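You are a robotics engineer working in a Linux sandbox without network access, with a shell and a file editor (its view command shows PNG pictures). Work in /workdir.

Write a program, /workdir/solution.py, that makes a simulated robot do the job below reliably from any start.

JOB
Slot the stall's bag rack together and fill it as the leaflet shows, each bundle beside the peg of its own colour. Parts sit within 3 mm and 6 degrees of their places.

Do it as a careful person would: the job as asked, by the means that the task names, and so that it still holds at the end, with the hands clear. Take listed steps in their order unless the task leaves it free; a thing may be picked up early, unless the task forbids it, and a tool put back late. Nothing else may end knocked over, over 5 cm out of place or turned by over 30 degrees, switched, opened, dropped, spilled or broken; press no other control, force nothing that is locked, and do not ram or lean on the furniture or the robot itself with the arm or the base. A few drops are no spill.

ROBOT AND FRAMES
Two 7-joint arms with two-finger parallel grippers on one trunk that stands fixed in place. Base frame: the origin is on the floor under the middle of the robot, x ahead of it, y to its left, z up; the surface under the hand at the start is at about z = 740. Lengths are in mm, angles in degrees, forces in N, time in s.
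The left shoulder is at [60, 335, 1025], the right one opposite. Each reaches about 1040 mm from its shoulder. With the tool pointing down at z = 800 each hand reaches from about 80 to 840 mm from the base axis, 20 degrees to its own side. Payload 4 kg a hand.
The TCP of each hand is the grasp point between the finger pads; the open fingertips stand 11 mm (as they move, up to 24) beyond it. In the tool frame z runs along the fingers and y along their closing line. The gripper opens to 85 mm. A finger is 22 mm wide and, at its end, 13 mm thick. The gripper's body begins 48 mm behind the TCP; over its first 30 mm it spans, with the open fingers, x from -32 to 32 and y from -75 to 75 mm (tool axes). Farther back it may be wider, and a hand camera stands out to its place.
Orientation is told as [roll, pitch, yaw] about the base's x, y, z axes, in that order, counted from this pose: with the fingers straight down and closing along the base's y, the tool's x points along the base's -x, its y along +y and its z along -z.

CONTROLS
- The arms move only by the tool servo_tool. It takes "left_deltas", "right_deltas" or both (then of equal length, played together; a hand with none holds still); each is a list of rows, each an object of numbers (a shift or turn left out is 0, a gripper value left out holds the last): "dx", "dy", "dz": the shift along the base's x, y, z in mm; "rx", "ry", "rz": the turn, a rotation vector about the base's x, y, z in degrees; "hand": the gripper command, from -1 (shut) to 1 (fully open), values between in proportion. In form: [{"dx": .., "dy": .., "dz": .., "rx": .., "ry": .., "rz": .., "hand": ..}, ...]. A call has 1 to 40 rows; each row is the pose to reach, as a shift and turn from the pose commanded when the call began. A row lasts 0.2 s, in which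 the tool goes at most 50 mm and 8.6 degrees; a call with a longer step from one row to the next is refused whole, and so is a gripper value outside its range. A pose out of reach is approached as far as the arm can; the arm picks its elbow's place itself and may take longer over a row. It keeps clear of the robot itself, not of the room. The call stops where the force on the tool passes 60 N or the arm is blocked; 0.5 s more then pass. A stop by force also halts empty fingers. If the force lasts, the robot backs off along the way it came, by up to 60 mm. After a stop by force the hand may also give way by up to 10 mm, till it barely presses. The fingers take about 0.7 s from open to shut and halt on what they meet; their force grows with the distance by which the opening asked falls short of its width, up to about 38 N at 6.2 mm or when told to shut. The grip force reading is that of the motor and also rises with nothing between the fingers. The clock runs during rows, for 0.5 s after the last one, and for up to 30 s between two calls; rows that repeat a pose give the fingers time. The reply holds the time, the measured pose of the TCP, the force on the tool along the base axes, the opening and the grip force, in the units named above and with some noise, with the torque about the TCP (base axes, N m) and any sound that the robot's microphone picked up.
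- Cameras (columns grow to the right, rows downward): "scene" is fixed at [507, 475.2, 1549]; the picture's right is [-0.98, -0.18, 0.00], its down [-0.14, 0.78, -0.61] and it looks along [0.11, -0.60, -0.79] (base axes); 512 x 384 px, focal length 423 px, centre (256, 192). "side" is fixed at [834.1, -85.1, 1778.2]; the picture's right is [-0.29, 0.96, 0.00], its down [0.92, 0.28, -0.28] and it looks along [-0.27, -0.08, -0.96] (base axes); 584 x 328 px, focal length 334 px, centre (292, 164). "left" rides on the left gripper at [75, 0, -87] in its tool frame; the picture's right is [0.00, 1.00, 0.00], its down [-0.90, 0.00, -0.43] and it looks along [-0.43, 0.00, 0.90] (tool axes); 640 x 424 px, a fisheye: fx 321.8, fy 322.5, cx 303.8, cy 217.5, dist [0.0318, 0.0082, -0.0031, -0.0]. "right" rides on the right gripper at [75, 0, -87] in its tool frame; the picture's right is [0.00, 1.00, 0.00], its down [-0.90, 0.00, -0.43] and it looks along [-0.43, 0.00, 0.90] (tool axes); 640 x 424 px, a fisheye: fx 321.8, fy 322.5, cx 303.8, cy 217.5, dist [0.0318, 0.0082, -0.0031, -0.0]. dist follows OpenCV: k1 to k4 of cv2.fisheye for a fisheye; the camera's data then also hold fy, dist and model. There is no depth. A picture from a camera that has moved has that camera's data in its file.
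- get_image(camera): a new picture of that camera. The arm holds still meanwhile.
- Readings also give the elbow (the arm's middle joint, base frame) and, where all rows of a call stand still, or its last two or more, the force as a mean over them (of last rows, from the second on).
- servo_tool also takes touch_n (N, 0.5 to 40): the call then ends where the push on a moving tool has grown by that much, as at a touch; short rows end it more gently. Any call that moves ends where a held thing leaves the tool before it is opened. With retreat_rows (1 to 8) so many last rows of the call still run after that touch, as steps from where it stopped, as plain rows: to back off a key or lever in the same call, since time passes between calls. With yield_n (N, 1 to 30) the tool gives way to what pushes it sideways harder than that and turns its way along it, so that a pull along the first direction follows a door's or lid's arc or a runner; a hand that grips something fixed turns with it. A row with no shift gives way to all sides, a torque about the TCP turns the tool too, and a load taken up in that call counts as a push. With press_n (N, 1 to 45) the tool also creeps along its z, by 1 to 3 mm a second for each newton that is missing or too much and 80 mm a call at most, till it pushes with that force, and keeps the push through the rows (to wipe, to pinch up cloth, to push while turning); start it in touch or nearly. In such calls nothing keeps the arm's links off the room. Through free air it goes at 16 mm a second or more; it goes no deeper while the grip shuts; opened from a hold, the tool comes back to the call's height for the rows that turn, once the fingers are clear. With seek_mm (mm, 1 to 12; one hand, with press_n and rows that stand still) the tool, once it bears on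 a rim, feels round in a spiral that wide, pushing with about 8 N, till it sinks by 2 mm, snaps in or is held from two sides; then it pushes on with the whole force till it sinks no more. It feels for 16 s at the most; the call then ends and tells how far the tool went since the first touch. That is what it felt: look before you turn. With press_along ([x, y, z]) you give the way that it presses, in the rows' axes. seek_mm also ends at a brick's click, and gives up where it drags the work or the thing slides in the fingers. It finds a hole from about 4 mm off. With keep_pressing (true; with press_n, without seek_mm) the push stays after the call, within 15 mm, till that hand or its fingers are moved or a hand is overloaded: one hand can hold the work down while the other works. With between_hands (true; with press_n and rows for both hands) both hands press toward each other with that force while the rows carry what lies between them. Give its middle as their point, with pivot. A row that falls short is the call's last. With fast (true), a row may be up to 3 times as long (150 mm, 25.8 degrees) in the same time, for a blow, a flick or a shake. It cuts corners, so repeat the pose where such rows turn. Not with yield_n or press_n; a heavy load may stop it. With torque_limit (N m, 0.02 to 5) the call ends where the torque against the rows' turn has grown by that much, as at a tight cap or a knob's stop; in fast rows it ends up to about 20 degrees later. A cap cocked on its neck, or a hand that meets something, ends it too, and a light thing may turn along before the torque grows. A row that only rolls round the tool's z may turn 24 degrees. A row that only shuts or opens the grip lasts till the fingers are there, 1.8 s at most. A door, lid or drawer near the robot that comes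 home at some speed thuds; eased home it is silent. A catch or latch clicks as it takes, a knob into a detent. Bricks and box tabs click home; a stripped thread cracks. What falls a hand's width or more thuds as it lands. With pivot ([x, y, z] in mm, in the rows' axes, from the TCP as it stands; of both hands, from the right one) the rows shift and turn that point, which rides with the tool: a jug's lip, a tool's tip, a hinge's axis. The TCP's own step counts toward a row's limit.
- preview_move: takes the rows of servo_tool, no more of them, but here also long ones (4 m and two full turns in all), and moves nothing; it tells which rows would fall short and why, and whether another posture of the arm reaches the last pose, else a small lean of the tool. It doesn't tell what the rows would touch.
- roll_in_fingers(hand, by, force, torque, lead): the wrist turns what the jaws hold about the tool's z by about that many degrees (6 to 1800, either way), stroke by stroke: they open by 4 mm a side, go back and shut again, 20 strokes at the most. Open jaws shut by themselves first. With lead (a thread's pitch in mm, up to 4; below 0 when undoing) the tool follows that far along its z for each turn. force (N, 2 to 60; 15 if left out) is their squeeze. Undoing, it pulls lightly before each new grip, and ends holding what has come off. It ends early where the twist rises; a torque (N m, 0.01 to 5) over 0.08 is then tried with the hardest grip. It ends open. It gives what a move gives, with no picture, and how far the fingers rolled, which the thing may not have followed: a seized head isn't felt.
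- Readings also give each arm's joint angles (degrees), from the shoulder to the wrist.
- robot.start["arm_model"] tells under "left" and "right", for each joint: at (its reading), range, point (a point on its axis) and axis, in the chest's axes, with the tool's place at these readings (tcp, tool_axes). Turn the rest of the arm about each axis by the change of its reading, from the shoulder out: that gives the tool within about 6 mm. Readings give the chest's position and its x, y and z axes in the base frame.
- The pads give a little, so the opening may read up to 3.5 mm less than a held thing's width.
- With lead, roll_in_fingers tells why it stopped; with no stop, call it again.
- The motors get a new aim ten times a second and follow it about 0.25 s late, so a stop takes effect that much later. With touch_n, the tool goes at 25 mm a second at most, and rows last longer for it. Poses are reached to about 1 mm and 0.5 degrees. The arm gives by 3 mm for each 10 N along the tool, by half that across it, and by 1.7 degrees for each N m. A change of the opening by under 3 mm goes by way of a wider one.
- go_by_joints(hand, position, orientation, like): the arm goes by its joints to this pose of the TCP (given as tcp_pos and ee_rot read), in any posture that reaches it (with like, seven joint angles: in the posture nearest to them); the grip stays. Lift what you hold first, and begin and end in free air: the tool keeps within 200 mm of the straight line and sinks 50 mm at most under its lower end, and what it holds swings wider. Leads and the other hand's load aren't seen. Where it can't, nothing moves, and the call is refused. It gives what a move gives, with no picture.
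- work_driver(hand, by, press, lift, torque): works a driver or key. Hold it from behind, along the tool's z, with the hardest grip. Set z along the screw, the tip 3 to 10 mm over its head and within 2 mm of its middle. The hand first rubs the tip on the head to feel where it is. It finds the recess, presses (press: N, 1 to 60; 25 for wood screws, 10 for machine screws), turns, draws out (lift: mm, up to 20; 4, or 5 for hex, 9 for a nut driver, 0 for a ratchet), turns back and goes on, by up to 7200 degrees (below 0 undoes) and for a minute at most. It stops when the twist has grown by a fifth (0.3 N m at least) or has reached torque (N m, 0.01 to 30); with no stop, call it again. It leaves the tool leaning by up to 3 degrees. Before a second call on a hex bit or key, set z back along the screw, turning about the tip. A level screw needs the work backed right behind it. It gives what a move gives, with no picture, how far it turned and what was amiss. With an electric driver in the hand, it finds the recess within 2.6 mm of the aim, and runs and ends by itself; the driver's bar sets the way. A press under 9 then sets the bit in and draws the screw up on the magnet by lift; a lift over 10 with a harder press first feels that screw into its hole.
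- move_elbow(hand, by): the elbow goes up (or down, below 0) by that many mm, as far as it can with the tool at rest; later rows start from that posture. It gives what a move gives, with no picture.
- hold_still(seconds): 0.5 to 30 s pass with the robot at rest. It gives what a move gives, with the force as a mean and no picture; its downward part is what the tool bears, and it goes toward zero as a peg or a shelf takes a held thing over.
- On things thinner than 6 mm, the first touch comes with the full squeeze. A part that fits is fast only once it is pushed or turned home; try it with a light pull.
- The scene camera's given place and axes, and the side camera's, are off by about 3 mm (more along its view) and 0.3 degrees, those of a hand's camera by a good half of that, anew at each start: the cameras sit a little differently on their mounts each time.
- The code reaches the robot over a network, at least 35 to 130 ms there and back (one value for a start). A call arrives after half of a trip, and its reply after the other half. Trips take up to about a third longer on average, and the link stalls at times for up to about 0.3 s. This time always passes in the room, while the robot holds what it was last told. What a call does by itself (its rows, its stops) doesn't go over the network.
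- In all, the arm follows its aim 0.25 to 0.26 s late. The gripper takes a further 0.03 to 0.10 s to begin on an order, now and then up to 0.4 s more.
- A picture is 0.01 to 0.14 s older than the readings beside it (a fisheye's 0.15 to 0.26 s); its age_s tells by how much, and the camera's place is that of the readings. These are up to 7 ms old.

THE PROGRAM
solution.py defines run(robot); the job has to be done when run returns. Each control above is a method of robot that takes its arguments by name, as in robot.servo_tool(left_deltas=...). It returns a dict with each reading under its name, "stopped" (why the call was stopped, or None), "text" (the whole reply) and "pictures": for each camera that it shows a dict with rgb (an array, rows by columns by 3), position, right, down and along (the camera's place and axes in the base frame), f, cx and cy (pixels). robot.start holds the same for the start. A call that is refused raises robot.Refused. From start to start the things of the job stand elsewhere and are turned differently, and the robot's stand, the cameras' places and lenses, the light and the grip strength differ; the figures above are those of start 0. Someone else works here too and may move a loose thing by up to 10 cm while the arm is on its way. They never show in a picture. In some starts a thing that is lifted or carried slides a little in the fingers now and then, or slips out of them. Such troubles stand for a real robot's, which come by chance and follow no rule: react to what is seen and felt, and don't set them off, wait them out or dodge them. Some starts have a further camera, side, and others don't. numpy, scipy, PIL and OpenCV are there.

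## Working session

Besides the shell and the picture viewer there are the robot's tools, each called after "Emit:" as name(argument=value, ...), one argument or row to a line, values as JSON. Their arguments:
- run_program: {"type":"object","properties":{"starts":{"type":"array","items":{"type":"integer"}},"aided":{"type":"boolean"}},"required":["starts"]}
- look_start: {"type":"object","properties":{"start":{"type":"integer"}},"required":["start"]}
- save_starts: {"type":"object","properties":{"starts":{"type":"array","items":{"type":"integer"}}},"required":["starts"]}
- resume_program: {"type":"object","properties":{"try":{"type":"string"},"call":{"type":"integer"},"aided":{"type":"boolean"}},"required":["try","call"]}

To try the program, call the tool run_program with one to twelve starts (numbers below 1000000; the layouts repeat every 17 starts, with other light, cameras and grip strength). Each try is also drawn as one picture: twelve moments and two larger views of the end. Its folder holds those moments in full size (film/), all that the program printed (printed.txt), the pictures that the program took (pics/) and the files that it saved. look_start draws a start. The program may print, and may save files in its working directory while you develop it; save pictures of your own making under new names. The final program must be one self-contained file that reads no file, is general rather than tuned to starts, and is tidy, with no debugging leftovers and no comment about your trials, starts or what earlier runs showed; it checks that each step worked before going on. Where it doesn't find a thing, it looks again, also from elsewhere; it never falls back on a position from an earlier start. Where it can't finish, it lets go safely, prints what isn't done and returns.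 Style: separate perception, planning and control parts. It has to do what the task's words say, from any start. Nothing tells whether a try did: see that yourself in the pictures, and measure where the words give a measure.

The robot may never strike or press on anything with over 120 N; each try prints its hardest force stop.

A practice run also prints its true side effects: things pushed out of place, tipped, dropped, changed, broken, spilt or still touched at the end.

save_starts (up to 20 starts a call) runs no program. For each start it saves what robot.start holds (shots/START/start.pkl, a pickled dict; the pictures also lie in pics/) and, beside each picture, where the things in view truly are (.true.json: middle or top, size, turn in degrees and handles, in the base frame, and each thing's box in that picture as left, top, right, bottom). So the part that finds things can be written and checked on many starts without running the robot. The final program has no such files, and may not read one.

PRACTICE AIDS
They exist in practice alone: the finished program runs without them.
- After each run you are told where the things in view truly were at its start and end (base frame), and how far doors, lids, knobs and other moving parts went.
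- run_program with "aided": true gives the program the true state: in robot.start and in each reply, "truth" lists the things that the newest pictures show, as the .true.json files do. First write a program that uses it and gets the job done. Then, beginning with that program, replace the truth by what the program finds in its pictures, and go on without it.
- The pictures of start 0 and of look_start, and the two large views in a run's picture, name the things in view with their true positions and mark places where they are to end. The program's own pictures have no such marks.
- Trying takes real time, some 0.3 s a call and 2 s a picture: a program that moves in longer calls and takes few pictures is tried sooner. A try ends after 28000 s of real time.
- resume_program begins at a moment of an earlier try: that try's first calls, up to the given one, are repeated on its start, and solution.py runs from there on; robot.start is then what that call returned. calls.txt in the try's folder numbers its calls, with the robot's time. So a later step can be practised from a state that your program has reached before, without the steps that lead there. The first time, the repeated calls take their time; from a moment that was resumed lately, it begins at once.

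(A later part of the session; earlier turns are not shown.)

```bash
cd /workdir; cat src/70_job.py
```

```text
# ======================================================================================================
# The job
# ======================================================================================================

class Job:
    HOVERS = (50.0, 16.0)             # how far above its first possible contact a held part is looked at
    MOST_MOVES, MOST_SETBACKS = 90, 12

    def __init__(self, robot):
        self.robot = robot
        self.hands = self.left, self.right = Hand(robot, 'left'), Hand(robot, 'right')
        self.left.other, self.right.other = self.right, self.left
        self.scene = Scene()
        self.observer = Observer(self.scene)
        self.planner = Planner(self.scene, [self.left.arm, self.right.arm])

    def hand_of(self, arm):
        return self.left if arm is self.left.arm else self.right

    # ---- getting about

    def way(self, hand, goal, opening=None):
        other = hand.other
        return route(hand.arm, hand.pose, hand.arm.pulled_in(goal), hand.body(opening), self.scene.obstacles(),
                     other.boxes() + other.load().at(other.pose), hand.spin)

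    def unwind(self, hand):
        if hand.wound_up and not hand.part and (aside := self.way(hand, hand.arm.parked())) and hand.follow(aside):
            hand.unwind()

    def travel(self, hand, goal, opening=None):
        """Take a hand to a pose by a clear way, sending the other hand aside if need be."""
        self.unwind(hand)
        other, legs = hand.other, self.way(hand, goal, opening)
        crossing = hand.arm.sign * (goal[1, 3] - other.pose[1, 3]) < 0
        if (legs is None or crossing and not other.part) and (aside := self.way(other, other.arm.parked())):
            other.follow(aside)
            legs = self.way(hand, goal, opening)
        if legs is None:
            raise Setback(f'no clear way for the {hand.side} hand')
        arrived = hand.follow(legs, opening)
        self.check_grip(hand)
        if not arrived:
            raise Setback(f'the {hand.side} hand fell short')

    def check_grip(self, hand):
        if hand.part and not hand.holds(hand.span):
            part, hand.part = hand.part, None
            self.scene.lose(part, hand.pose @ hand.grip)
            print('LOST', part, 'width', hand.width, 'at', place_of(hand.pose).round())  # DBG
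            raise Lost(f'the {part} slipped out')

    # ---- looking

    def fixed_shots(self, pictures):
        arms = self.left.boxes() + self.right.boxes()
        return [Shot(picture, arms) for name, picture in pictures.items() if name not in ('left', 'right')]

    def tour(self, hand, stops):
        """Pictures from above, at stops given as x, y and yaw."""
        shots = []
        for x, y, yaw in stops:
            goal = level(x, y, TABLE + 250 + 130 * bool(hand.part), yaw) @ DOWN
            while hand.arm.margin(goal) < 10 and goal[0, 3] > 400:
                goal = shift(-10) @ goal
            self.travel(hand, goal, None if hand.part else 85.0)
            shots.append(hand.look())
        return shots

    def first_look(self):
        """Locate the hands' cameras on their mounts, and the base and the leaflet on the table."""
        pictures = self.robot.start['pictures']
        for hand in self.hands:
            mount = camera_mount(pictures[hand.side], hand.pose)
            hand.mount = hand.mount if mount is None else mount
        shots = [hand.shot_of(pictures[hand.side]) for hand in self.hands] + self.fixed_shots(pictures)
        self.observer.find_rack(shots)
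        if match := find_leaflet(shots, self.scene.frames['rack']):
            self.scene.frames['leaflet'] = match.pose
        return shots

    def survey(self, others=()):
        """Look over the whole table, and find anew all that is not yet seated."""
        scene = self.scene
        for hand in self.hands:
            if hand.pose[2, 3] < TABLE + 220:
                hand.glide(shift(z=TABLE + 240 - hand.pose[2, 3]) @ hand.pose)
        x, y, _ = place_of(scene.middle())
        shots = self.tour(self.left, [(x - 80, y + 250, 90), (x + 100, y + 250, 90), (x + 60, y + 230, 180), (x, y + 300, 270)])
        shots += self.tour(self.right, [(x, y - 60, 90), (x - 130, y - 350, 90), (x, y - 350, 90), (x + 130, y - 350, 90),
                                        (x + 120, y - 300, 180), (x + 100, y - 230, 270), (x - 80, y - 230, 270)])
        self.observer.find_rack(shots)
        self.observer.recheck(shots)
        self.observer.find_missing(shots)
        print('missing', [str(part) for part in scene.parts if not part.place], list(scene.frames))  # DBG
        for part in scene.parts:
            if not part.place and not part.held:
                self.search(part, shots)
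        scene.table = table_map([*others, *shots], scene.boxes())

    def search(self, part, shots):
        """Look from all round for a part that the survey has not found standing."""
        observer = self.observer
        shots = observer.tie(shots)
        guess = observer.locate_fallen(part, shots)
        for pose in (guess and guess.pose, part.last):
            if pose is not None and not part.place:
                closer = observer.tie(self.circle(place_of(pose)))
                observer.find_fallen(part, shots, closer)
        print('FOUND', part, part.place and (place_of(self.scene.pose(part.place)).round(), self.scene.pose(part.place)[2, :3].round(2), part.place.frame, part.place.awry, round(part.place.depth)))  # DBG

    def circle(self, spot):
        """Pictures of a place on the table from all round."""
        shots = []
        hands = [hand for hand in self.hands if not hand.part]
        for eyes in np.split(eyes_round(np.r_[spot[:2], TABLE + 50], 330, (30,)), 6):
            for hand, pose in self.planner.lookouts([(hand, hand.arm, hand.pose) for hand in hands], eyes, spot)[:4]:
                try:
                    self.travel(hand, pose, 85.0)
                except Setback:
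                    continue
                shots.append(hand.look())
                break
        return shots

    def watch(self, hand):
        """Bring the other hand to where it sees the part that this one holds; tells whether there is such a place."""
        watcher = hand.other
        self.unwind(watcher)
        posts = self.planner.watchposts(watcher.arm, watcher.pose, hand.part, hand.pose @ hand.grip, hand.pose, hand.boxes())
        for post in posts[:6]:
            if distance(post, watcher.pose) < 0.01 and watcher.width > 80:
                return True
            if legs := self.way(watcher, post, 85.0):
                return watcher.follow(legs, 85.0)
        return False

    def look_at(self, hand, target, watched):
        """Pictures of a place from the working hand and the watching one, tied to the place's fixture."""
        shots = [hand.look()] + ([hand.other.look()] if watched else [])
        if target.frame == 'table':
            return shots
        tied = self.observer.register(target.frame, shots, hand.load().at(hand.pose).grown(1.0))
        if not tied:
            raise Lost(f'the {target.frame} is not where it was')
        return tied

    # ---- one move

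    def reach_for(self, hand, move, way_out):
        """Bring the open fingers round a part, looking at it on the way; returns the part's pose as gripped."""
        scene, part = self.scene, move.part
        planned = scene.pose(part.place)
        tool = scene.frames[part.place.frame] @ move.pick.local @ move.grasp
        height = max(45.0, TABLE + BUNDLE.size[2] + 40 - tool[2, 3]) if move.target else APPROACH
        self.travel(hand, shift(*height * way_out) @ tool, move.pick.opening)
        for above in (35.0, 0.0) if height > 75 else (0.0,):
            if not self.observer.confirm(part, [hand.look()]):
                scene.lose(part)
                raise Lost(f'the {part} is not where it was')
            goal = scene.pose(part.place) @ inv(planned) @ tool
            if distance(goal, tool) > 6 or length(untwist(inv(tool) @ goal)[3:]) > 12:
                raise Setback(f'the {part} has moved')
            hand.glide(shift(*(place_of(hand.pose - goal) @ way_out - 3) * way_out) @ goal)
            stop = shift(*above * way_out) @ goal
            if move.target:
                clear = hand.feel(stop, 5.0) or distance(hand.pose, stop) < 3
            else:
                clear = self.sound(hand, stop, finger_reach(move.width) - finger_reach(move.pick.opening))
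            if not clear:
                hand.feel(shift(*40 * way_out) @ hand.pose, 15.0)
                raise Lost(f'the fingers met something on their way to the {part}')
        return goal @ inv(move.grasp)

    def sound(self, hand, goal, growth):
        """Go to a pose where the fingertips, which grow longer as they shut, will just clear what the part lies on."""
        if hand.feel(goal @ shift(z=-6), 4.0):
            hand.advance(growth + 9, 3.0, 2.0)
        print('   sounded', untwist(inv(goal) @ hand.pose).round(1), round(growth, 1))  # DBG
        hand.advance(-growth - 0.5)
        return distance(hand.pose, goal) < 4

    def pick(self, hand, move):
        """Grip a part and lift it clear."""
        part = move.part
        way_out = Z if move.target else -(self.scene.pose(part.place) @ move.grasp)[:3, 2]
        gripped, depth = self.reach_for(hand, move, way_out), part.place.depth
        hand.shut()
        print('   width', hand.width)  # DBG
        if hand.holds(move.width, 3.0 if move.target else 10.0):
            hand.take(part, move.grasp, move.width, gripped)
            free = hand.rise(depth + 10, 20.0) or (not move.target and hand.advance(-30.0, 20.0))
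            if free and not move.target:
                hand.rise(90.0)
            self.check_grip(hand)
            if free:
                return
            hand.part = None
            self.scene.lose(part, gripped)
        hand.open(move.pick.opening)
        hand.feel(shift(*50 * way_out) @ hand.pose, 15.0)
        raise Lost(f'the {part} could not be lifted')

    def examine(self, hand):
        """See how a part is held that was not gripped in the usual way, or that may have shifted since."""
        shots = [hand.other.look()] if self.watch(hand) else []
        hand.grip = self.observer.examine(hand.part, hand.pose, hand.grip, [hand.look(), *shots])

    def take_over(self, hand, move):
        """Take a part from the other hand in mid-air."""
        giver, part = hand.other, move.part
        turned = inv(giver.grip) @ inv(move.offer) @ move.pick.local
        self.travel(giver, move.offer)
        self.travel(hand, move.pick.local @ move.grasp @ shift(z=-MEETING_APPROACH), move.pick.opening)
        self.check_grip(giver)
        grip = self.observer.in_hand(part, giver.pose, giver.grip, [giver.look(), hand.look()])
        giver.grip = giver.grip if grip is None else grip
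        gripped = giver.pose @ giver.grip @ turned
        goal = gripped @ move.grasp
        if hand.glide(goal @ shift(z=-50)) and hand.feel(goal, 4.0):
            hand.shut()
        print('   taken', hand.width, untwist(inv(goal) @ hand.pose).round(1), hand.reading('wrist_force'))  # DBG
        if not hand.holds(move.width, 3.0):
            hand.open(move.pick.opening)
            hand.glide(goal @ shift(z=-MEETING_APPROACH))
            self.check_grip(giver)
            raise Setback(f'the {part} could not be handed over')
        giver.open(giver.width + 14)
        giver.part = None
        hand.take(part, move.grasp, move.width, gripped)
        giver.advance(-APPROACH)
        giver.glide(giver.pose @ shift(z=APPROACH - MEETING_APPROACH))
        self.check_grip(hand)

    def sight(self, hand, target, option, watched):
        """Measure the held part and its place; returns the tool's pose with the part in it, and whether it was seen."""
        shots = self.look_at(hand, target, watched)
        grip = self.observer.in_hand(hand.part, hand.pose, hand.grip, shots)
        hand.grip = hand.grip if grip is None else grip
        return self.scene.frames[target.frame] @ option.local @ inv(hand.grip), grip is not None

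    def align(self, hand, target, option, height, watched):
        """Bring the held part to a height over its place, by sight; returns the tool's pose with the part in it."""
        goal = self.scene.frames[target.frame] @ option.local @ inv(hand.grip)
        for _ in range(3):
            hand.feel(shift(z=height) @ goal, 8.0)
            self.check_grip(hand)
            before, (goal, _) = goal, self.sight(hand, target, option, watched)
            change = untwist(inv(before) @ goal)
            print('   change', change.round(1))  # DBG
            if length(change[:3]) < 4 and length(change[3:]) < 1.5:
                break
        return goal

    def lower(self, hand, goal, target, option):
        """Lower the held part to a tool pose, feeling for the way in where it bears early; tells whether it got there."""
        def short():
            return hand.pose[2, 3] - goal[2, 3]

        hand.feel(shift(z=max(target.depth, option.drop) + 6) @ goal, 6.0)
        if option.drop:
            return hand.feel(shift(z=option.drop) @ goal, 5.0, 3.0)
        hand.feel(shift(z=-12) @ goal, 5.0, 3.0)
        for _ in range(2):
            self.check_grip(hand)
            before = short()
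            print('   short', round(short(), 1), (place_of(hand.pose) - place_of(goal)).round(1))  # DBG
            if before < 2.5 or not target.depth or (hand.part.shape is PEG and not target.snug):
                break
            hand.seek(3.0)
            print('   sought', round(short(), 1), (place_of(hand.pose) - place_of(goal)).round(1))  # DBG
            if short() > before - 2:
                break
        return short() < 3.5

    def put(self, hand, target, option):
        """Set the held part into a place, let go of it and check where it rests."""
        scene, part = self.scene, hand.part
        high, low = max(target.depth, option.drop) + np.array(self.HOVERS)
        self.travel(hand, shift(z=high) @ scene.frames[target.frame] @ option.local @ inv(hand.grip))
        watched = self.watch(hand)
        for attempt in range(4):
            if attempt != 1:
                self.align(hand, target, option, high, watched)
            goal = self.align(hand, target, option, low, watched)
            if self.lower(hand, goal, target, option):
                goal, seen = self.sight(hand, target, option, watched)
                error = untwist(inv(shift(z=option.drop) @ goal @ hand.grip) @ hand.pose @ hand.grip)
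                print('   home', seen, error.round(1))  # DBG
                if not target.depth or (length(error[:3]) < 5 and length(error[3:]) < 5):
                    break
            hand.rise(low - (hand.pose[2, 3] - goal[2, 3]), 25.0)
            self.check_grip(hand)
        else:
            raise Setback(f'the {part} does not go in')
        if part.shape in (SIDE, WALL, POST, SIGN) or target.snug:
            hand.feel(shift(z=-15) @ hand.pose, 9.0, 2.5)
        hand.open(option.opening)
        place = Place(target.frame, option.local, target.depth)
        hand.part, part.held, part.place = None, False, place
        hand.rise(45.0)
        if not self.observer.check_place(part, place, self.look_at(hand, target, watched)):
            scene.lose(part)
            raise Lost(f'the {part} is not where it was put')
        if part.place is not place and target.frame != 'table':
            raise Setback(f'the {part} does not sit right')

    def make(self, move):
        hand = self.hand_of(move.arm)
        print('MOVE', move.part, hand.side, 'pick' * bool(move.pick), 'offer' * (move.offer is not None), move.target and (move.target.frame, place_of(move.target.local).round().tolist(), move.put.drop), 'pad', apply(move.grasp, 14 * Z).round(), move.grasp[:3, 2].round(1), round(move.cost), 't', self.left.readings['t'])  # DBG
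        try:
            if move.offer is not None:
                self.take_over(hand, move)
            elif move.pick:
                self.pick(hand, move)
            if move.target:
                self.put(hand, move.target, move.put)
        except Setback:
            self.planner.failed(move)
            raise

    # ---- the steps

    def next_move(self, regrip):
        for hand in self.hands:
            if hand.part:
                self.examine(hand)
                self.check_grip(hand)
                return self.planner.onward(hand.part, hand.arm, inv(hand.grip), max(hand.span, hand.width), regrip)
        return self.planner.next_move()

    def debug_hook(self):  # DBG
        if lost := [str(p) for p in self.scene.parts if not p.place and not p.held]:  # DBG
            raise RuntimeError(f'STOP missing {lost}')  # DBG

    def do(self):
        """Work through the leaflet's steps, one move at a time."""
        self.survey(self.first_look())
        setback, setbacks = None, 0
        for _ in range(self.MOST_MOVES):
            try:
                if isinstance(setback, Lost):
                    self.survey()
                    self.debug_hook()  # DBG
                if not self.scene.due():
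                    break
                move = self.next_move(regrip=bool(setback) and not isinstance(setback, Lost))
                if move is None:
                    raise Lost(f'no way was found to bring the {self.scene.due()[0]} into the rack')
                self.make(move)
                setback = None
            except Setback as error:
                if 'no way was' in str(error) and str(error) == str(setback): break  # DBG
                setback, setbacks = error, setbacks + 1
                print('Setback:', setback)
                if setbacks > self.MOST_SETBACKS:
                    break
        for hand in self.hands:
            if not hand.part:
                self.travel(hand, hand.arm.parked(), 85.0)
        print('Not done:', [str(part) for part in self.scene.parts if not part.seat])


def run(robot):
    try:
        Job(robot).do()
    except Setback as setback:
        print('Not done:', setback)
```

```bash
cd /workdir; sed -n 288,310p src/55_plan.py; cat src/50_reach.py src/40_scene.py
```

```text
        if part.place.awry or not any(np.isfinite(at(part.place, arm, True)[0]).any() for arm in self.arms):
            return self.rescue(part, ignored)
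        onward = [(place, []) for place in stops[-1]]
        for places in stops[-2::-1]:
            if (chain := best_chain(part.place, onward)) and cost_of(chain) < 45:
                return chain
            onward += [(place, chain) for place in places if (chain := best_chain(place, onward))]
        return best_chain(part.place, onward) or self.rescue(part, ignored)

    def rescue(self, part, ignored):
        """A chain that takes a part up by any grasp from which there is a way on."""
        found = []
        for grasps, arm in itertools.product(RESCUES[part.shape], self.arms):
            costs, picks = self.options(part, part.place, arm, True, ignored, grasps)
            costs += self.wear(part, arm, grasps) + [0 if usual(pose) else 6 for pose in grasps.poses]
            found += [Move(part, arm, grasps.poses[g], grasps.width, costs[g], picks[g])
                      for g in np.flatnonzero(np.isfinite(costs))]
        stops, best = self.stops_for(part) if found else [], None
        for move in sorted(found, key=lambda move: move.cost)[:60]:
            if best and best[1].cost < 45 and move.cost > best[0].cost + 3:
                break
            if onward := self.onward(part, move.arm, move.grasp, move.width, stops=stops):
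                onward.cost += 50 * (part.shape is not BUNDLE and part in self.scene.due() and onward.target.frame != 'rack')

# ======================================================================================================
# Planning: reach and paths
# ======================================================================================================

class Arm:
    """What one arm can reach, judged with its elbow up."""

    def __init__(self, side, model, chest):
        joints = np.array(model['point'], float) + chest
        self.side, self.sign = side, 1.0 if side == 'left' else -1.0
        self.shoulder = np.r_[joints[0, :2], joints[1, 2]]
        self.upper, self.fore = length(joints[3] - joints[1]), length(joints[5] - joints[3])
        self.hand = length(np.array(model['tcp']) + chest - joints[5])

    def posture(self, tools):
        """For tool poses: the wrist's place, its bend, the hand's spin from the middle of its range, the forearm."""
        fingers = tools[..., :3, 2]
        wrist = place_of(tools) - self.hand * fingers
        span = np.minimum(length(wrist - self.shoulder), self.upper + self.fore - 1e-3)[..., None]
        out = unit(wrist - self.shoulder)
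        up = unit(Z - out * out[..., 2:])
        along = (self.upper ** 2 - self.fore ** 2 + span ** 2) / (2 * span)
        forearm = (span - along) * out - np.sqrt(np.maximum(self.upper ** 2 - along ** 2, 0)) * up
        hinge = -unit(np.cross(forearm, fingers))
        closing = tools[..., :3, 1]
        spin = np.degrees(np.arctan2(np.sum(np.cross(closing, hinge) * fingers, -1), np.sum(closing * hinge, -1)))
        return wrist, angle(forearm, fingers), spin, forearm

    def margin(self, tools, strict=True):
        """How far tool poses lie inside the arm's range, in mm of reach or their like; negative if outside."""
        wrist, bend, spin, forearm = self.posture(tools)
        span = length(wrist - self.shoulder)
        limits = [self.upper + self.fore - 3 - span, span - 270, 3 * (112 - bend), wrist[..., 0] - 160]
        if strict:
            roll = angle(np.cross(Z, wrist - self.shoulder), np.cross(forearm, tools[..., :3, 2]))
            limits += [3 * (bend - 15), 2 * (145 - abs(spin)), 2 * (90 - roll), wrist[..., 0] - 190,
                       self.sign * wrist[..., 1] + 130]
        return np.min(limits, 0)

    def gaps(self, tools, body, others):
        """Clearance of the hand (a body in the tool frame) and of the forearm from other boxes, up to 80 mm."""
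        wrist, _, _, forearm = self.posture(tools)
        along = [others.distances(wrist - share * forearm).min(1) - 50 for share in np.linspace(0, 1, 6)]
        return np.min([body.gaps(tools, others, 80.0), *along], 0)

    def parked(self):
        """A pose out to the arm's own side, from which the other arm is free to work."""
        return level(430, self.shoulder[1] + self.sign * 130, TABLE + 290, 180 + self.sign * 20) @ DOWN

    def pulled_in(self, tools):
        """Tool poses drawn level toward the shoulder as far as is needed to reach them."""
        out = self.posture(tools)[0] - self.shoulder
        limit = np.sqrt(np.maximum((self.upper + self.fore - 3.5) ** 2 - out[..., 2] ** 2, 0))
        tools = tools.copy()
        tools[..., :2, 3] -= unit(out[..., :2]) * np.maximum(length(out[..., :2]) - limit, 0)[..., None]
        return tools

    def yaw_and_lean(self, tool, spin=None):
        """A tool pose as a yaw, counted on through the last joint's range, and a lean from the vertical."""
        lean = swing(-Z, tool[:3, 2])
        yaw = yaw_of(turn(-lean) @ tool @ DOWN)
        wrist, _, usual, _ = self.posture(tool)
        out = wrist - self.shoulder
        near = 180 + np.degrees(np.arctan2(out[1], out[0])) + (usual if spin is None else spin)
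        return near + wrap(yaw - near), lean

    def between(self, start, goal, shares, spin=None):
        """Tool poses on the way from start to goal, turning the way round that the last joint allows."""
        (yaw0, lean0), (yaw1, lean1) = self.yaw_and_lean(start, spin), self.yaw_and_lean(goal)
        if angle(start[:3, 1], goal[:3, 1]) < 12 and spin is None:
            yaw1 = yaw0 + wrap(yaw1 - yaw0)
        shares = np.asarray(shares, float)[:, None]
        turns = (Rotation.from_rotvec(lean0 + shares * (lean1 - lean0), degrees=True)
                 * Rotation.from_rotvec((yaw0 + shares * (yaw1 - yaw0)) * Z, degrees=True))
        poses = np.tile(np.eye(4), (len(shares), 1, 1))
        poses[:, :3, :3] = turns.as_matrix() @ DOWN[:3, :3]
        poses[:, :3, 3] = place_of(start) + shares * (place_of(goal) - place_of(start))
        return poses


def line(start, goal, count=12):
    """Poses on the straight way from start to goal."""
    return np.array([start @ twist(share * untwist(inv(start) @ goal)) for share in np.linspace(0, 1, count)])


def turned_between(poses):
    steps = poses[1:, :3, :3] @ poses[:-1, :3, :3].transpose(0, 2, 1)
    return np.degrees(Rotation.from_matrix(steps).magnitude())


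def resample(poses, mm, degrees):
    """Rows along a finely sampled path, none longer than mm or degrees, eased in and out."""
    effort = np.maximum(length(np.diff(place_of(poses), axis=0)) / mm, turned_between(poses) / degrees)
    effort = np.r_[0, np.cumsum(effort + 1e-9)]
    total = effort[-1]
    if total <= 2.5:
        marks = np.linspace(0, total, int(np.ceil(total)) + 1)[1:]
    else:
        marks = np.r_[np.linspace(0.5, total - 0.5, int(np.ceil(total - 1)) + 1), total]
    rows = []
    for mark in marks:
        i = int(np.clip(np.searchsorted(effort, mark), 1, len(effort) - 1))
        share = (mark - effort[i - 1]) / (effort[i] - effort[i - 1])
        rows.append(poses[i - 1] @ twist(share * untwist(inv(poses[i - 1]) @ poses[i])))
    return np.array(rows)



# ======================================================================================================
# What is known about the table
# ======================================================================================================

@dataclass(eq=False)
class Place:
    """A place for a part, in one of the scene's frames."""
    frame: str
    local: np.ndarray
    depth: float = 0.0                # how far the part sinks in between other things
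    snug: bool = False                # a peg's hole, which takes a firm grip from straight above
    awry: bool = False                # the part has fallen there, and does not stand as such parts do


@dataclass(eq=False)
class Part:
    shape: Shape
    colour: str
    place: Place = None               # None while it is held or lost
    seat: Place = None                # the seat in the rack that it fills
    held: bool = False
    last: np.ndarray = None           # its pose when it was lost

    def __str__(self):
        return f'{self.colour} {self.shape.name}' if self.shape in (PEG, BUNDLE) else self.shape.name


def seats_for(part):
    """The seats in the rack that a part may fill."""
    def seat(x, y, foot, depth):
        middle = -PEG.TIP if part.shape is PEG else part.shape.size[2] / 2
        return Place('rack', level(x, y, foot + middle, 90 * (part.shape is SIDE)), depth, part.shape is PEG)

    if part.shape is SIDE:
        return [seat(x, 0, -SOCKET_DEPTH, SOCKET_DEPTH) for x in (GROOVE_X, -GROOVE_X)]
    if part.shape is WALL:
        return [seat(0, y, 0, SIDE.size[2] - SOCKET_DEPTH) for y in WALL_Y]
    if part.shape is POST:
        return [seat(x, POST_Y, -SOCKET_DEPTH, SOCKET_DEPTH) for x in (-POST_X, POST_X)]
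    if part.shape is SIGN:
        depth = POST_SLOT + SIGN_NOTCH
        return [seat(0, POST_Y, POST.size[2] - SOCKET_DEPTH - depth, depth)]
    y = BAY_Y[COLOURS.index(part.colour)]
    return [seat(PEG_X, y, -SOCKET_DEPTH, SOCKET_DEPTH) if part.shape is PEG else seat(0, y, 0, WALL.size[2])]


class Scene:
    FIXTURES = {'rack': BASE, 'bar': BAR, 'stand': STAND, 'leaflet': LEAFLET}

    def __init__(self):
        self.frames = {'table': np.eye(4)}
        self.parts = ([Part(SIDE, 'teal') for _ in range(2)] + [Part(WALL, 'wood') for _ in WALL_Y]
                      + [Part(PEG, colour) for colour in COLOURS] + [Part(POST, 'wood') for _ in range(2)]
                      + [Part(SIGN, 'orange')] + [Part(BUNDLE, colour) for colour in COLOURS])
        self.table = np.zeros((0, 3)), np.zeros(0)

    def all(self, shape):
        return [part for part in self.parts if part.shape is shape]

    def missing(self, shape):
        return [part for part in self.all(shape) if not part.place and not part.held]

    def due(self):
        """The parts that the leaflet's present step still asks for."""
        waiting = [part for part in self.parts if not part.seat]
        return [part for part in waiting if part.shape is waiting[0].shape]

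    def middle(self):
        return BASE.boxes.at(self.frames['rack']).poses[0]

    def on_rack(self, part):
        x, y, _ = apply(inv(self.frames['rack']), place_of(self.pose(part.place))) if part.place else (np.inf,) * 3
        return BASE_OUTLINE[0] < x < BASE_OUTLINE[1] and BASE_OUTLINE[2] < y < BASE_OUTLINE[3]

    def plates(self):
        return [part for part in self.parts if part.shape in (SIDE, WALL, SIGN)]

    def pose(self, place):
        return self.frames[place.frame] @ place.local

    def place_at(self, part, pose):
        """A part's pose as a place: in the frame of the fixture in which it stands, if there is one."""
        shape = part.shape
        body, lean = shape.boxes.at(pose), angle(pose[:3, 2], Z)
        bottom = body.heights()[0].min()
        beside = [box.heights()[1][0] for box in self.boxes([part, 'leaflet']).each()
                  if body.gaps(np.eye(4)[None], box)[0] < 5]
        depth = float(np.clip(max(beside, default=0) - bottom, 0, 70))
        upright = shape is PEG or lean < (4 if shape in (POST, BUNDLE) else 12)
        foot = apply(pose, [(0, 0, shape.boxes.heights()[0].min())])
        for name in {PEG: ('rack', 'bar'), POST: ('rack', 'bar'), BUNDLE: ('rack',)}.get(shape, ('stand',)):
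            if upright and name in self.frames:
                gap = self.FIXTURES[name].boxes.at(self.frames[name]).distances(foot).min()
                if gap < 3 and (depth > 6 or shape in (PEG, BUNDLE)):
                    return Place(name, inv(self.frames[name]) @ pose, depth)
        standing = shape is PEG or (shape is BUNDLE and upright and bottom < TABLE + 4)
        return Place('table', pose, depth, awry=not standing)

    def lose(self, part, pose=None):
        part.last = self.pose(part.place) if pose is None else pose
        part.place, part.seat, part.held = None, None, False

    def stored(self, name):
        return [part for part in self.parts if part.place and part.place.frame == name]

    def forget(self, name):
        for part in self.stored(name):
            part.place = None
        del self.frames[name]

    def fast(self, name):
        """The parts that stand in a fixture without play."""
        return [part for part in self.stored(name) if part.shape in (SIDE, WALL, POST) and (part.seat or name == 'bar')]

    def model(self, name):
        """A fixture together with the parts that stand fast in it, as one shape."""
        return assembly([(self.FIXTURES[name], np.eye(4))] + [(part.shape, part.place.local) for part in self.fast(name)])

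    def things(self, without=()):
        """The shapes and poses of everything on the table but some parts, or fixtures given by name."""
        return ([(shape, self.frames[name]) for name, shape in self.FIXTURES.items()
                 if name in self.frames and name not in without]
                + [(part.shape, self.pose(part.place)) for part in self.parts if part.place and part not in without])

    def boxes(self, without=()):
        return sum((shape.boxes.at(pose) for shape, pose in self.things(without)), Boxes())

    def obstacles(self, without=()):
        """What a hand has to keep clear of; it may come very near to the surfaces that parts rest on."""
        floors = Boxes.spanning((0, 1500, -1500, 1500, TABLE - 100, TABLE)) + self.boxes([*self.parts, 'leaflet'])
        return floors.at(shift(z=-1.5)) + self.boxes([*without, 'rack', 'bar', 'stand'])

    def lookalikes(self, peg):
        """The things that show a peg's colour too."""
        others = [part for part in self.parts if part is peg or part.colour != peg.colour]
        return self.boxes([*others, 'rack', 'bar', 'stand']).grown(2.5)

    def vacant(self, places):
        taken = self.boxes(self.FIXTURES)
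        return [place for place in places if place.frame in self.frames and taken.distances(place_of(self.pose(place))[None]).min(initial=99) > 5]

    def open_seats(self, part):
        taken = [other.seat.local for other in self.parts if other.seat and other is not part]
        return [seat for seat in seats_for(part) if all(distance(seat.local, local) > 1 for local in taken)]
```

```bash
cd /workdir; cat src/45_observe.py src/37_fallen.py
```

```text
class Observer:
    """Keeps the scene in step with what the pictures show."""

    def __init__(self, scene):
        self.scene = scene

    def refit(self, name, shots, spans=(6.0,), support=0.3):
        """Fit a fixture near its known pose; tells whether it is there."""
        scene = self.scene
        model, blockers = scene.model(name), scene.boxes([name, *scene.fast(name)])
        if match := best_of([settle(model, scene.frames[name], shots, blockers, span) for span in spans], support, 40):
            scene.frames[name] = match.pose
        return match is not None

    def find_rack(self, shots):
        if 'rack' in self.scene.frames and self.refit('rack', shots, (6.0, 16.0), 0.6):
            return True
        if match := find_base(shots, WORKSPACE):
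            self.scene.frames['rack'] = match.pose
        return match is not None

    def tie(self, shots):
        """The shots with their cameras moved a little, so that they agree with all that is known of the table."""
        tied = []
        for shot in shots:
            model = assembly([(shape, inv(shot.pose) @ pose) for shape, pose in self.scene.things()])
            guess = sweep(model, shot.pose, [shot], (0, 0, 0, 0.6, 0.6, 0), (1, 1, 1, 0.2, 0.2, 1))
            match = fit(model, guess, [shot], np.array([1, 1, 1, 0.2, 0.2, 0.2]), reaches=(3, 2, 1.5), prior=shot.pose)
            tied.append(shot.moved(shot.pose @ inv(match.pose)) if match.holds(0.4, 60) else shot)
        return tied

    def recheck(self, shots):
        """See which of the loose things are still in their places."""
        scene = self.scene
        for name in ('bar', 'stand'):
            if name in scene.frames and not self.refit(name, shots, (6.0, 16.0)):
                scene.forget(name)
        gone = [part for part in scene.parts if part.place and not part.seat and not self.confirm(part, shots)]
        for part in gone:
            scene.lose(part)

    def find_missing(self, shots):
        """Look for what has no place, standing as it would: the plates to the left of the rack, the bar to its right."""
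        scene = self.scene
        x, y, _ = place_of(scene.middle())
        if 'leaflet' not in scene.frames and (match := find_leaflet(shots, scene.frames['rack'])):
            scene.frames['leaflet'] = match.pose
        for part in scene.missing(BUNDLE):
            match = find_upright_bundle(part.colour, shots, WORKSPACE, scene.boxes())
            if match and (part.last is None or match.holds(0.6)):
                part.place = scene.place_at(part, match.pose)
        if 'bar' not in scene.frames and (match := find_bar(shots, (x - 280, x + 400, y - 560, y - 100), scene.boxes())):
            scene.frames['bar'] = match.pose
        if 'bar' in scene.frames:
            self.find_posts(shots)
        self.find_plates(shots, (x - 280, x + 300, y + 100, y + 460))
        for part in scene.missing(PEG):
            if match := find_peg(part.colour, shots, WORKSPACE, scene.boxes(), scene.lookalikes(part)):
                part.place = scene.place_at(part, match.pose)

    def locate_fallen(self, part, shots):
        """The best match for a part in any pose, however poor; None if nothing speaks for one."""
        scene = self.scene
        if part.shape is PEG:
            return find_peg(part.colour, shots, WORKSPACE, scene.boxes(), scene.lookalikes(part))
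        return find_in_any_pose(part.shape, part.colour, shots, assembly(scene.things([part])))

    def find_fallen(self, part, shots, closer):
        """Look for a part in any pose, given closer shots of a likely spot; it may even have dropped into its seat."""
        scene = self.scene
        match = self.locate_fallen(part, shots + closer)
        if match and (part.shape is PEG or match.holds(0.66)):
            part.place = scene.place_at(part, match.pose)
            for seat in scene.open_seats(part) if part in scene.due() else ():
                if distance(scene.pose(seat), match.pose) < 6 and match.pose[2, 2] > 0.99:
                    self.check_place(part, seat, shots + closer)
        return match

    def find_posts(self, shots):
        scene = self.scene
        for place in scene.vacant([Place('bar', post_in_bar(np.eye(4), x), SOCKET_DEPTH) for x in BAR_POSTS]):
            for part in scene.missing(POST)[:1]:
                if settle(POST, scene.pose(place), shots, scene.boxes(), 4.0).holds(0.4 if part.last is None else 0.65):
                    part.place = place
                    self.refit('bar', shots)

    def find_plates(self, shots, area):
        scene, found = self.scene, []
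        for shape in (SIDE, SIGN, WALL):
            stored = [scene.pose(part.place) for part in scene.plates() if part.place and not part.seat]
            yaws = yaw_of(stored[0]) + np.arange(-4.0, 5.0) if stored else np.arange(0, 180, 2.0)
            if parts := [part for part in scene.missing(shape) if part.last is None]:
                blockers = scene.boxes(['stand'])
                for part, match in zip(parts, find_stored_plates(shape, parts[0].colour, len(parts), shots, area,
                                                                 blockers, yaws)):
                    part.place = Place('table', match.pose)
                    found.append(part)
        if found and 'stand' not in scene.frames:
            first = scene.pose(found[0].place)
            x, y, _ = apply(inv(first), [place_of(scene.pose(part.place)) for part in found]).T
            middle = apply(first, (np.median(x), (y.min() + y.max()) / 2, 0))
            scene.frames['stand'] = level(*middle[:2], TABLE, yaw_of(first))
            self.refit('stand', shots, (6.0, 24.0))
        for part in found:
            part.place = scene.place_at(part, scene.pose(part.place))

    def match_part(self, part, pose, shots, slack, span=5.0):
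        """Fit a part that rests near a pose; span widens the search along its loose freedoms first."""
        blockers = self.scene.boxes([part])
        if part.shape is PEG:
            view = PegView(part.colour, place_of(pose), shots, blockers, self.scene.lookalikes(part))
            blob = view.fit(pose, np.r_[abs(pose[:3, :3]) @ slack[:3], slack[3:5]])
            outlines = [fit(PEG, guess, shots, slack, blockers, prior=pose) for guess in (pose, blob.pose)]
            return (best_of(outlines, 0.55) or blob) if blob.holds(0.6, 20) else None
        spans = np.where(slack >= 2, span * np.array([1, 1, 1, 0.6, 0.6, 0.6]), 0.0)
        guess = sweep(part.shape, pose, shots, spans, np.maximum(spans / 6, 0.5), blockers)
        return best_of([fit(part.shape, guess, shots, slack, blockers, (3, 2, 1.5))], 0.4)

    def confirm(self, part, shots):
        """Refine the place of a part that should be at rest where it was last seen; tells whether it may be there."""
        scene = self.scene
        pose, guesses, span = scene.pose(part.place), [np.eye(4)], 5.0
        if part.place.awry:
            slack, span = np.array([2, 2, 2, 1, 1, 1]), 3.0
        elif part.shape is PEG:
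            slack = np.array([4, 4, 0.5, 0, 0, 0]) if abs(pose[2, 2]) > 0.95 else np.array([0.7, 4, 4, 15, 1, 0])
        elif part.shape is POST:
            slack = np.array([3, 3, 0.5, 0.5, 0.5, 1.5])
        elif part.shape is BUNDLE:
            slack = np.array([4, 3, 0.5, 0.3, 0.3, 2])
        else:
            slack, foot = np.array([4, 3, 0.5, 1.5, 0.3, 2]), shift(z=8 - part.shape.size[2] / 2)
            guesses += [foot @ turn(X, lean) @ inv(foot) for lean in (-10, -5, 5, 10) if len(shots) > 1]
        matches = [self.match_part(part, pose @ guess, shots, slack, span) for guess in guesses]
        match = best_of([match for match in matches if match], 0.55 if part.place.awry and len(shots) > 1 else 0.4)
        print('   confirm', part, match and (round(match.support, 2), match.count, untwist(inv(pose) @ match.pose).round(1)))  # DBG
        if match:
            part.place = scene.place_at(part, match.pose)
        return match is not None or not self.in_sight(part, pose, shots)

    def in_sight(self, part, pose, shots):
        blockers = self.scene.boxes([part])
        return any(len(edges_in_sight(part.shape, pose, shot, blockers))
                   > 0.35 * len(part.shape.edges(apply(inv(pose), shot.eye))) for shot in shots)

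    def check_place(self, part, place, shots, support=0.4):
        """Measure a part at a place; it counts as seated only if it sits as it should. Tells whether it is there."""
        scene = self.scene
        meant = scene.pose(place)
        match = self.match_part(part, meant, shots, np.array([3, 1.9, 1.9, 1.9, 1.9, 1.9]))
        if match is None or match.support < support:
            return False
        error = untwist(inv(meant) @ match.pose)
        print('   verify', part, round(match.support, 2), match.count, error.round(1))  # DBG
        if length(error[:3]) > (4.5 if part.shape in (BUNDLE, PEG) else 3.5) or length(error[3:]) > 5:
            part.place, part.seat = scene.place_at(part, match.pose), None
            print('OFF', part, error.round(1))  # DBG
        else:
            part.place = place
            part.seat = place if any(distance(scene.pose(seat), meant) < 1 for seat in seats_for(part)) else None
        return True

    def register(self, name, shots, held):
        """Tie shots to a fixture: the first one gives its pose, and the others' cameras are moved to agree.

        Returns the shots that can be used, or nothing if the first one shows that the fixture is not in its place.
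        """
        scene = self.scene
        model, frame, blockers = scene.model(name), scene.frames[name], scene.boxes([name, *scene.fast(name)]) + held
        matches = []
        for shot in shots:
            guess = sweep(model, frame, [shot], (4, 4, 0, 0, 0, 0.6), (0.8, 0.8, 1, 1, 1, 0.3), blockers)
            matches.append(fit(model, guess, [shot], np.array([3, 3, 1, 0.25, 0.25, 0.5]), blockers, (3, 2, 1.5)))
        print('   register', [(round(m.support, 2), m.count, untwist(inv(frame) @ m.pose)[[0, 1, 2, 5]].round(1)) for m in matches])  # DBG
        if matches[0].count < 25:
            return shots
        if not matches[0].holds(0.35):
            return []
        seen = matches[0].pose
        scene.frames[name] = level(*place_of(seen), yaw_of(seen))
        return [shot.moved(seen @ inv(match.pose)) for shot, match in zip(shots, matches) if match.holds(0.35, 25)]

    def examine(self, part, tool, grip, shots):
        """The pose in the tool frame of a part that may have swung between the pads, whichever way round it is held."""
        shape, blockers = part.shape, self.scene.boxes([part])
        if shape is not PEG:
            pads, closing = shift(z=PAD_DEPTH), grip[:3, abs(grip[1, :3]).argmax()]
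            squared = turn(swing(closing, np.sign(closing[1]) * Y))
            guesses = np.array([pads @ turn(Y, degrees) @ lean @ inv(pads) @ grip
                                for degrees in sorted(range(-44, 45, 2), key=abs) for lean in (np.eye(4), squared)])
            scores = edge_scores(shape, tool @ guesses, shots, blockers) - 0.04 * np.linspace(0, 1, len(guesses))
            matches = ways_round(shape, tool @ guesses[scores.argmax()], shots, blockers)
            print('   examine', part, scores.argmax(), *[(round(m.support, 2), m.count, untwist(inv(tool @ grip @ f) @ m.pose).round(1)) for m, f in zip(matches, shape.flips)])  # DBG
            match = max(matches, key=lambda match: match.support + 0.03 * (match is matches[0]))
            grip = inv(tool) @ match.pose if match.holds(0.45) else grip
        if shape is BUNDLE and grip[2, 2] > 0:
            grip = grip @ turn(X, 180)
        return grip

    def in_hand(self, part, tool, grip, shots):
        """The held part's pose in the tool frame, or None if it can't be made out.

        Between the pads it can only slide and pivot; it is taken to have done so only if that fits clearly better.
        """
        shape, pose, blockers = part.shape, tool @ grip, self.scene.boxes([part])
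        free, pads = sliding_freedoms(grip), apply(inv(grip), PAD_DEPTH * Z)
        firm = fit(shape, pose, shots, np.where(free, (0.8, 0.8, 0.8, 0.3, 0.3, 0.3), 0.25), blockers, (3, 2, 1.5))
        sinking = free[:3] * -pose[2, :3]
        guesses = [sweep(shape, pose @ shift(*sunk * sinking), shots, free * 8, np.ones(6), blockers, pads)
                   for sunk in ((0,) if shape is PEG else (0, 14, 28))]
        slid = max((fit(shape, guess, shots, np.where(free, 3.0, 0.25), blockers, (3, 2, 1.5)) for guess in guesses),
                   key=lambda match: match.support * (match.count > 0.6 * firm.count))
        gain = slid.support - firm.support
        match = best_of([slid if gain > 0.1 and gain * firm.count > 8 else firm], 0.4)
        print('   in hand', part, firm.count, *[(round(m.support, 2), untwist(inv(pose) @ m.pose)[free].round(1)) for m in (firm, slid)], 'SLID' if match is slid else '')  # DBG
        return match and inv(tool) @ match.pose


class FreshEdges:
    """The edges in a picture that the known things neither explain nor hide."""

    def __init__(self, shot, known):
        self.shot = copy.copy(shot)
        self.shot.tensor = 1.5 * cv2.GaussianBlur(shot.tensor, (0, 0), 0.9)
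        rows, columns = shot.rgb.shape[:2]
        pixels = np.stack(np.meshgrid(np.arange(1, columns, 3), np.arange(1, rows, 3)), -1)
        depth = np.minimum([known.boxes.entries(shot.eye, shot.eye + shot.rays(row)) for row in pixels], 2000)
        self.depth = cv2.resize(np.float32(depth) + 3, (columns, rows), interpolation=cv2.INTER_NEAREST)
        explained = np.uint8(shot.masked)
        lines = edges_in_sight(known, np.eye(4), shot, Boxes())
        strokes = shot.project(lines[:, None, :3] + np.array([[-7], [7]]) * lines[:, None, 3:])[0]
        cv2.polylines(explained, np.round(strokes).astype(np.int32), False, 1, 2)
        self.depth[explained > 0] = 0

    def open(self, points):
        pixels, inside = self.shot.project(points)
        return inside & (length(points - self.shot.eye) < sample(self.depth, pixels))

    def evidence(self, points, directions):
        """How far the picture speaks for (above 0) or against (below 0) edges through points."""
        pixels, normals, _ = self.shot.edge_normals(points, directions)
        return (self.shot.edge_strength(pixels, normals) - 0.35) * self.open(points)

    def segments(self, plan, colour):
        """The straight edges that border on a paint, as pairs of points on a plan."""
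        pixels, inside = self.shot.project(plan.points)
        tones = sample(self.shot.tones, pixels) * inside[..., None]
        layers = (150 + 70 * tones[..., 2], 128 + 130 * (tones[..., 0] - tones[..., 1]))
        found = [cv2.createLineSegmentDetector().detect(np.uint8(np.clip(layer, 0, 255)))[0] for layer in layers]
        ends = np.concatenate([np.zeros((0, 1, 4))] + [ends for ends in found if ends is not None]).reshape(-1, 2, 2)
        ends = plan.points[0, 0] + np.pad(ends * plan.cell, ((0, 0), (0, 0), (0, 1)))
        ends = ends[length(ends[:, 1] - ends[:, 0]) > 35]
        points = np.linspace(ends[:, 0], ends[:, 1], 9, axis=1)
        across = 2.5 * np.cross(Z, unit(ends[:, 1] - ends[:, 0]))[:, None]
        paint = np.maximum(self.shot.paint(colour), paint_in(self.shot.tones, colour, faint=True))
        painted = np.max([sample(paint, self.shot.project(points + side)[0]).mean(1) for side in (-across, across)], 0)
        pixels, inside = self.shot.project(points)
        return ends[(painted > 0.3) & ((inside & (sample(self.depth, pixels) > 1)).mean(1) > 0.6)]


def lines_in_space(views, colour, longest, count=18):
    """The clearest straight edges that the pictures agree on, as pairs of end points."""
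    plan = Plan(WORKSPACE, TABLE + 50, 1.2)
    found = [view.segments(plan, colour) for view in views]
    seen_by = np.repeat(np.arange(len(views)), [len(segments) for segments in found])
    eyes = np.array([view.shot.eye for view in views])[seen_by]
    rays = np.concatenate(found) - eyes[:, None]
    normals = unit(np.cross(rays[:, 0], rays[:, 1]))
    facing = rays @ normals.T
    reach = (np.sum(eyes * normals, 1) - eyes @ normals.T)[:, None] / np.where(facing == 0, 1e-9, facing)
    on_table = (abs(eyes[:, 2, None, None] + reach * rays[..., 2:] - TABLE - 100) < 103).all(1)
    i, j = np.nonzero(on_table & on_table.T & (seen_by[:, None] < seen_by) & (abs(normals @ normals.T) < 0.98))
    ends = np.hstack([eyes[a, None] + reach[a, :, b, None] * rays[a] for a, b in ((i, j), (j, i))])
    along = np.sum(ends * unit(np.cross(normals[i], normals[j]))[:, None], -1)
    shared = np.ptp(along[:, :2], axis=1) + np.ptp(along[:, 2:], axis=1) - np.ptp(along, axis=1)
    good = (shared > 25) & (np.ptp(along, axis=1) < longest + 10)
    i, j, lines = i[good], j[good], np.take_along_axis(ends, along.argsort(1)[:, [0, 3], None], 1)[good]
    spans = lines[:, 1] - lines[:, 0]
    points = np.linspace(lines[:, 0], lines[:, 1], 10, axis=1)[:, 1:-1]
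    scores = sum(view.evidence(points, unit(spans)[:, None]).sum(1) for view in views) * np.sqrt(length(spans))
    best = []
    while len(best) < count and scores.max(initial=0) > 0:
        best.append(lines[scores.argmax()])
        planes = unit(np.cross(best[-1][0] - eyes, best[-1][1] - eyes))
        used = (abs(np.sum(rays * planes[:, None], -1)) < 2.0).all(1)
        scores[used[i] | used[j]] = 0
    return np.reshape(best, (-1, 2, 3))


def box_evidence(views, halves, lines, poses):
    """The evidence for a box's edges at each of many poses."""
    points, directions = apply(poses, lines[:, :3]), lines[:, 3:] @ poses[:, :3, :3].transpose(0, 2, 1)
    faces = np.sign(lines[:, :3]) * (abs(lines[:, :3]) > halves - 0.01)
    total = np.zeros(len(poses))
    for view in views:
        if view.shot.project(points[0])[1].any():
            eyes = np.einsum('ni,nij->nj', view.shot.eye - place_of(poses), poses[:, :3, :3])
            total += (view.evidence(points, directions) * (eyes[:, None] * faces > halves).any(-1)).sum(1)
    return np.where(place_of(poses)[:, 2] - abs(poses[:, 2, :3]) @ halves > TABLE - 4, total, -np.inf)


def boxes_on_line(views, halves, a, b, others):
    """The likeliest poses of a box (longest along x) that has a long edge on a line, each with its evidence.

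    Its roll about the line is told by its other long edges, and by any other lines that then lie in its broad faces.
    """
    span = min(length(b - a) / 2, halves[0])
    frame = shift(*(a + b) / 2) @ turn(swing(X, b - a))
    rolls = np.array([turn(X, degrees) for degrees in np.arange(0, 360, 70 / halves[1:].max())])
    corners = [(y * halves[1], z * halves[2]) for y in (-1, 1) for z in (-1, 1)]
    rails = np.vstack([segment((-span, y, z), (span, y, z), span / 3) for y, z in corners])
    whole = prism(notched(2 * halves[0], 2 * halves[2]), 2 * halves[1], 10.0)
    slides = np.array([shift(x) for x in np.arange(span - halves[0] - 6, halves[0] - span + 6, 2.0)])
    found = []
    for corner in corners[:2]:
        poses = frame @ rolls @ shift(0, *corner)
        ends = abs(apply(inv(poses), others.reshape(-1, 3))).reshape(len(poses), -1, 2, 3)
        in_face = (abs(ends[..., 1] - halves[1]) < 2.5) & (ends < halves * (2, 1, 1) + 4).all(-1)
        scores = box_evidence(views, halves, rails, poses) + 15 * in_face.all(2).sum(1)
        peaks = np.flatnonzero((scores == ndimage.maximum_filter1d(scores, 9, mode='wrap')) & np.isfinite(scores))
        for pose in poses[peaks[np.argsort(-scores[peaks])[:3]]]:
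            scores_along = box_evidence(views, halves, whole, pose @ slides)
            found.append((scores_along.max(), pose @ slides[scores_along.argmax()]))
    return found


def ways_round(shape, pose, shots, blockers):
    """Fits of a part that about fills the box at a pose, one for each way round."""
    spans = np.where(np.r_[shape.size, 0, 0, 0] > 40, 6.0, 0.0)
    return [fit(shape, sweep(shape, pose @ flip, shots, spans, np.full(6, 1.5), blockers), shots, np.full(6, 3.0), blockers)
            for flip in shape.flips]


def find_in_any_pose(shape, colour, shots, known):
    """A plate, post or bundle however it lies, from the edges that the known things leave unexplained."""
    def merit(match):
        lines = [edges_in_sight(shape, match.pose, view.shot, Boxes()) for view in views]
        return match.support ** 2 * sum(view.evidence(apply(match.pose, seen[:, :3]), seen[:, 3:] @ match.pose[:3, :3].T).sum()
                                        for view, seen in zip(views, lines) if len(seen))

    views = [FreshEdges(shot, known) for shot in shots]
    lengthwise = turn(Y, 90) if shape is POST else np.eye(4)
    halves = abs(lengthwise[:3, :3]) @ shape.size / 2
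    lines = lines_in_space(views, colour, shape.size.max())
    found = [entry for a, b in lines for entry in boxes_on_line(views, halves, a, b, lines)]
    core = np.array([(x, 0, 0) for x in (-halves[0] / 3, 0, halves[0] / 3)])
    poses = []
    for evidence, pose in sorted(found, key=lambda entry: -entry[0]):
        if (len(poses) < 4 and evidence > 0 and all(distance(pose, other) > 6 for other in poses)
                and known.boxes.grown(-1.5).distances(apply(pose, core)).min() > 0):
            poses.append(pose)
    matches = [match for pose in poses for match in ways_round(shape, pose @ lengthwise, shots, known.boxes)]
    print('   fallen', *sorted([(round(merit(m)), round(m.support, 2), place_of(m.pose).round().astype(int).tolist(), round(angle(m.pose[:3, 2], Z))) for m in matches])[::-1][:4])  # DBG
    match = max(matches, key=lambda match: merit(match) * (1 + 0.05 * match.pose[2, 2]), default=None)
    return match if match and merit(match) > 15 else None
```

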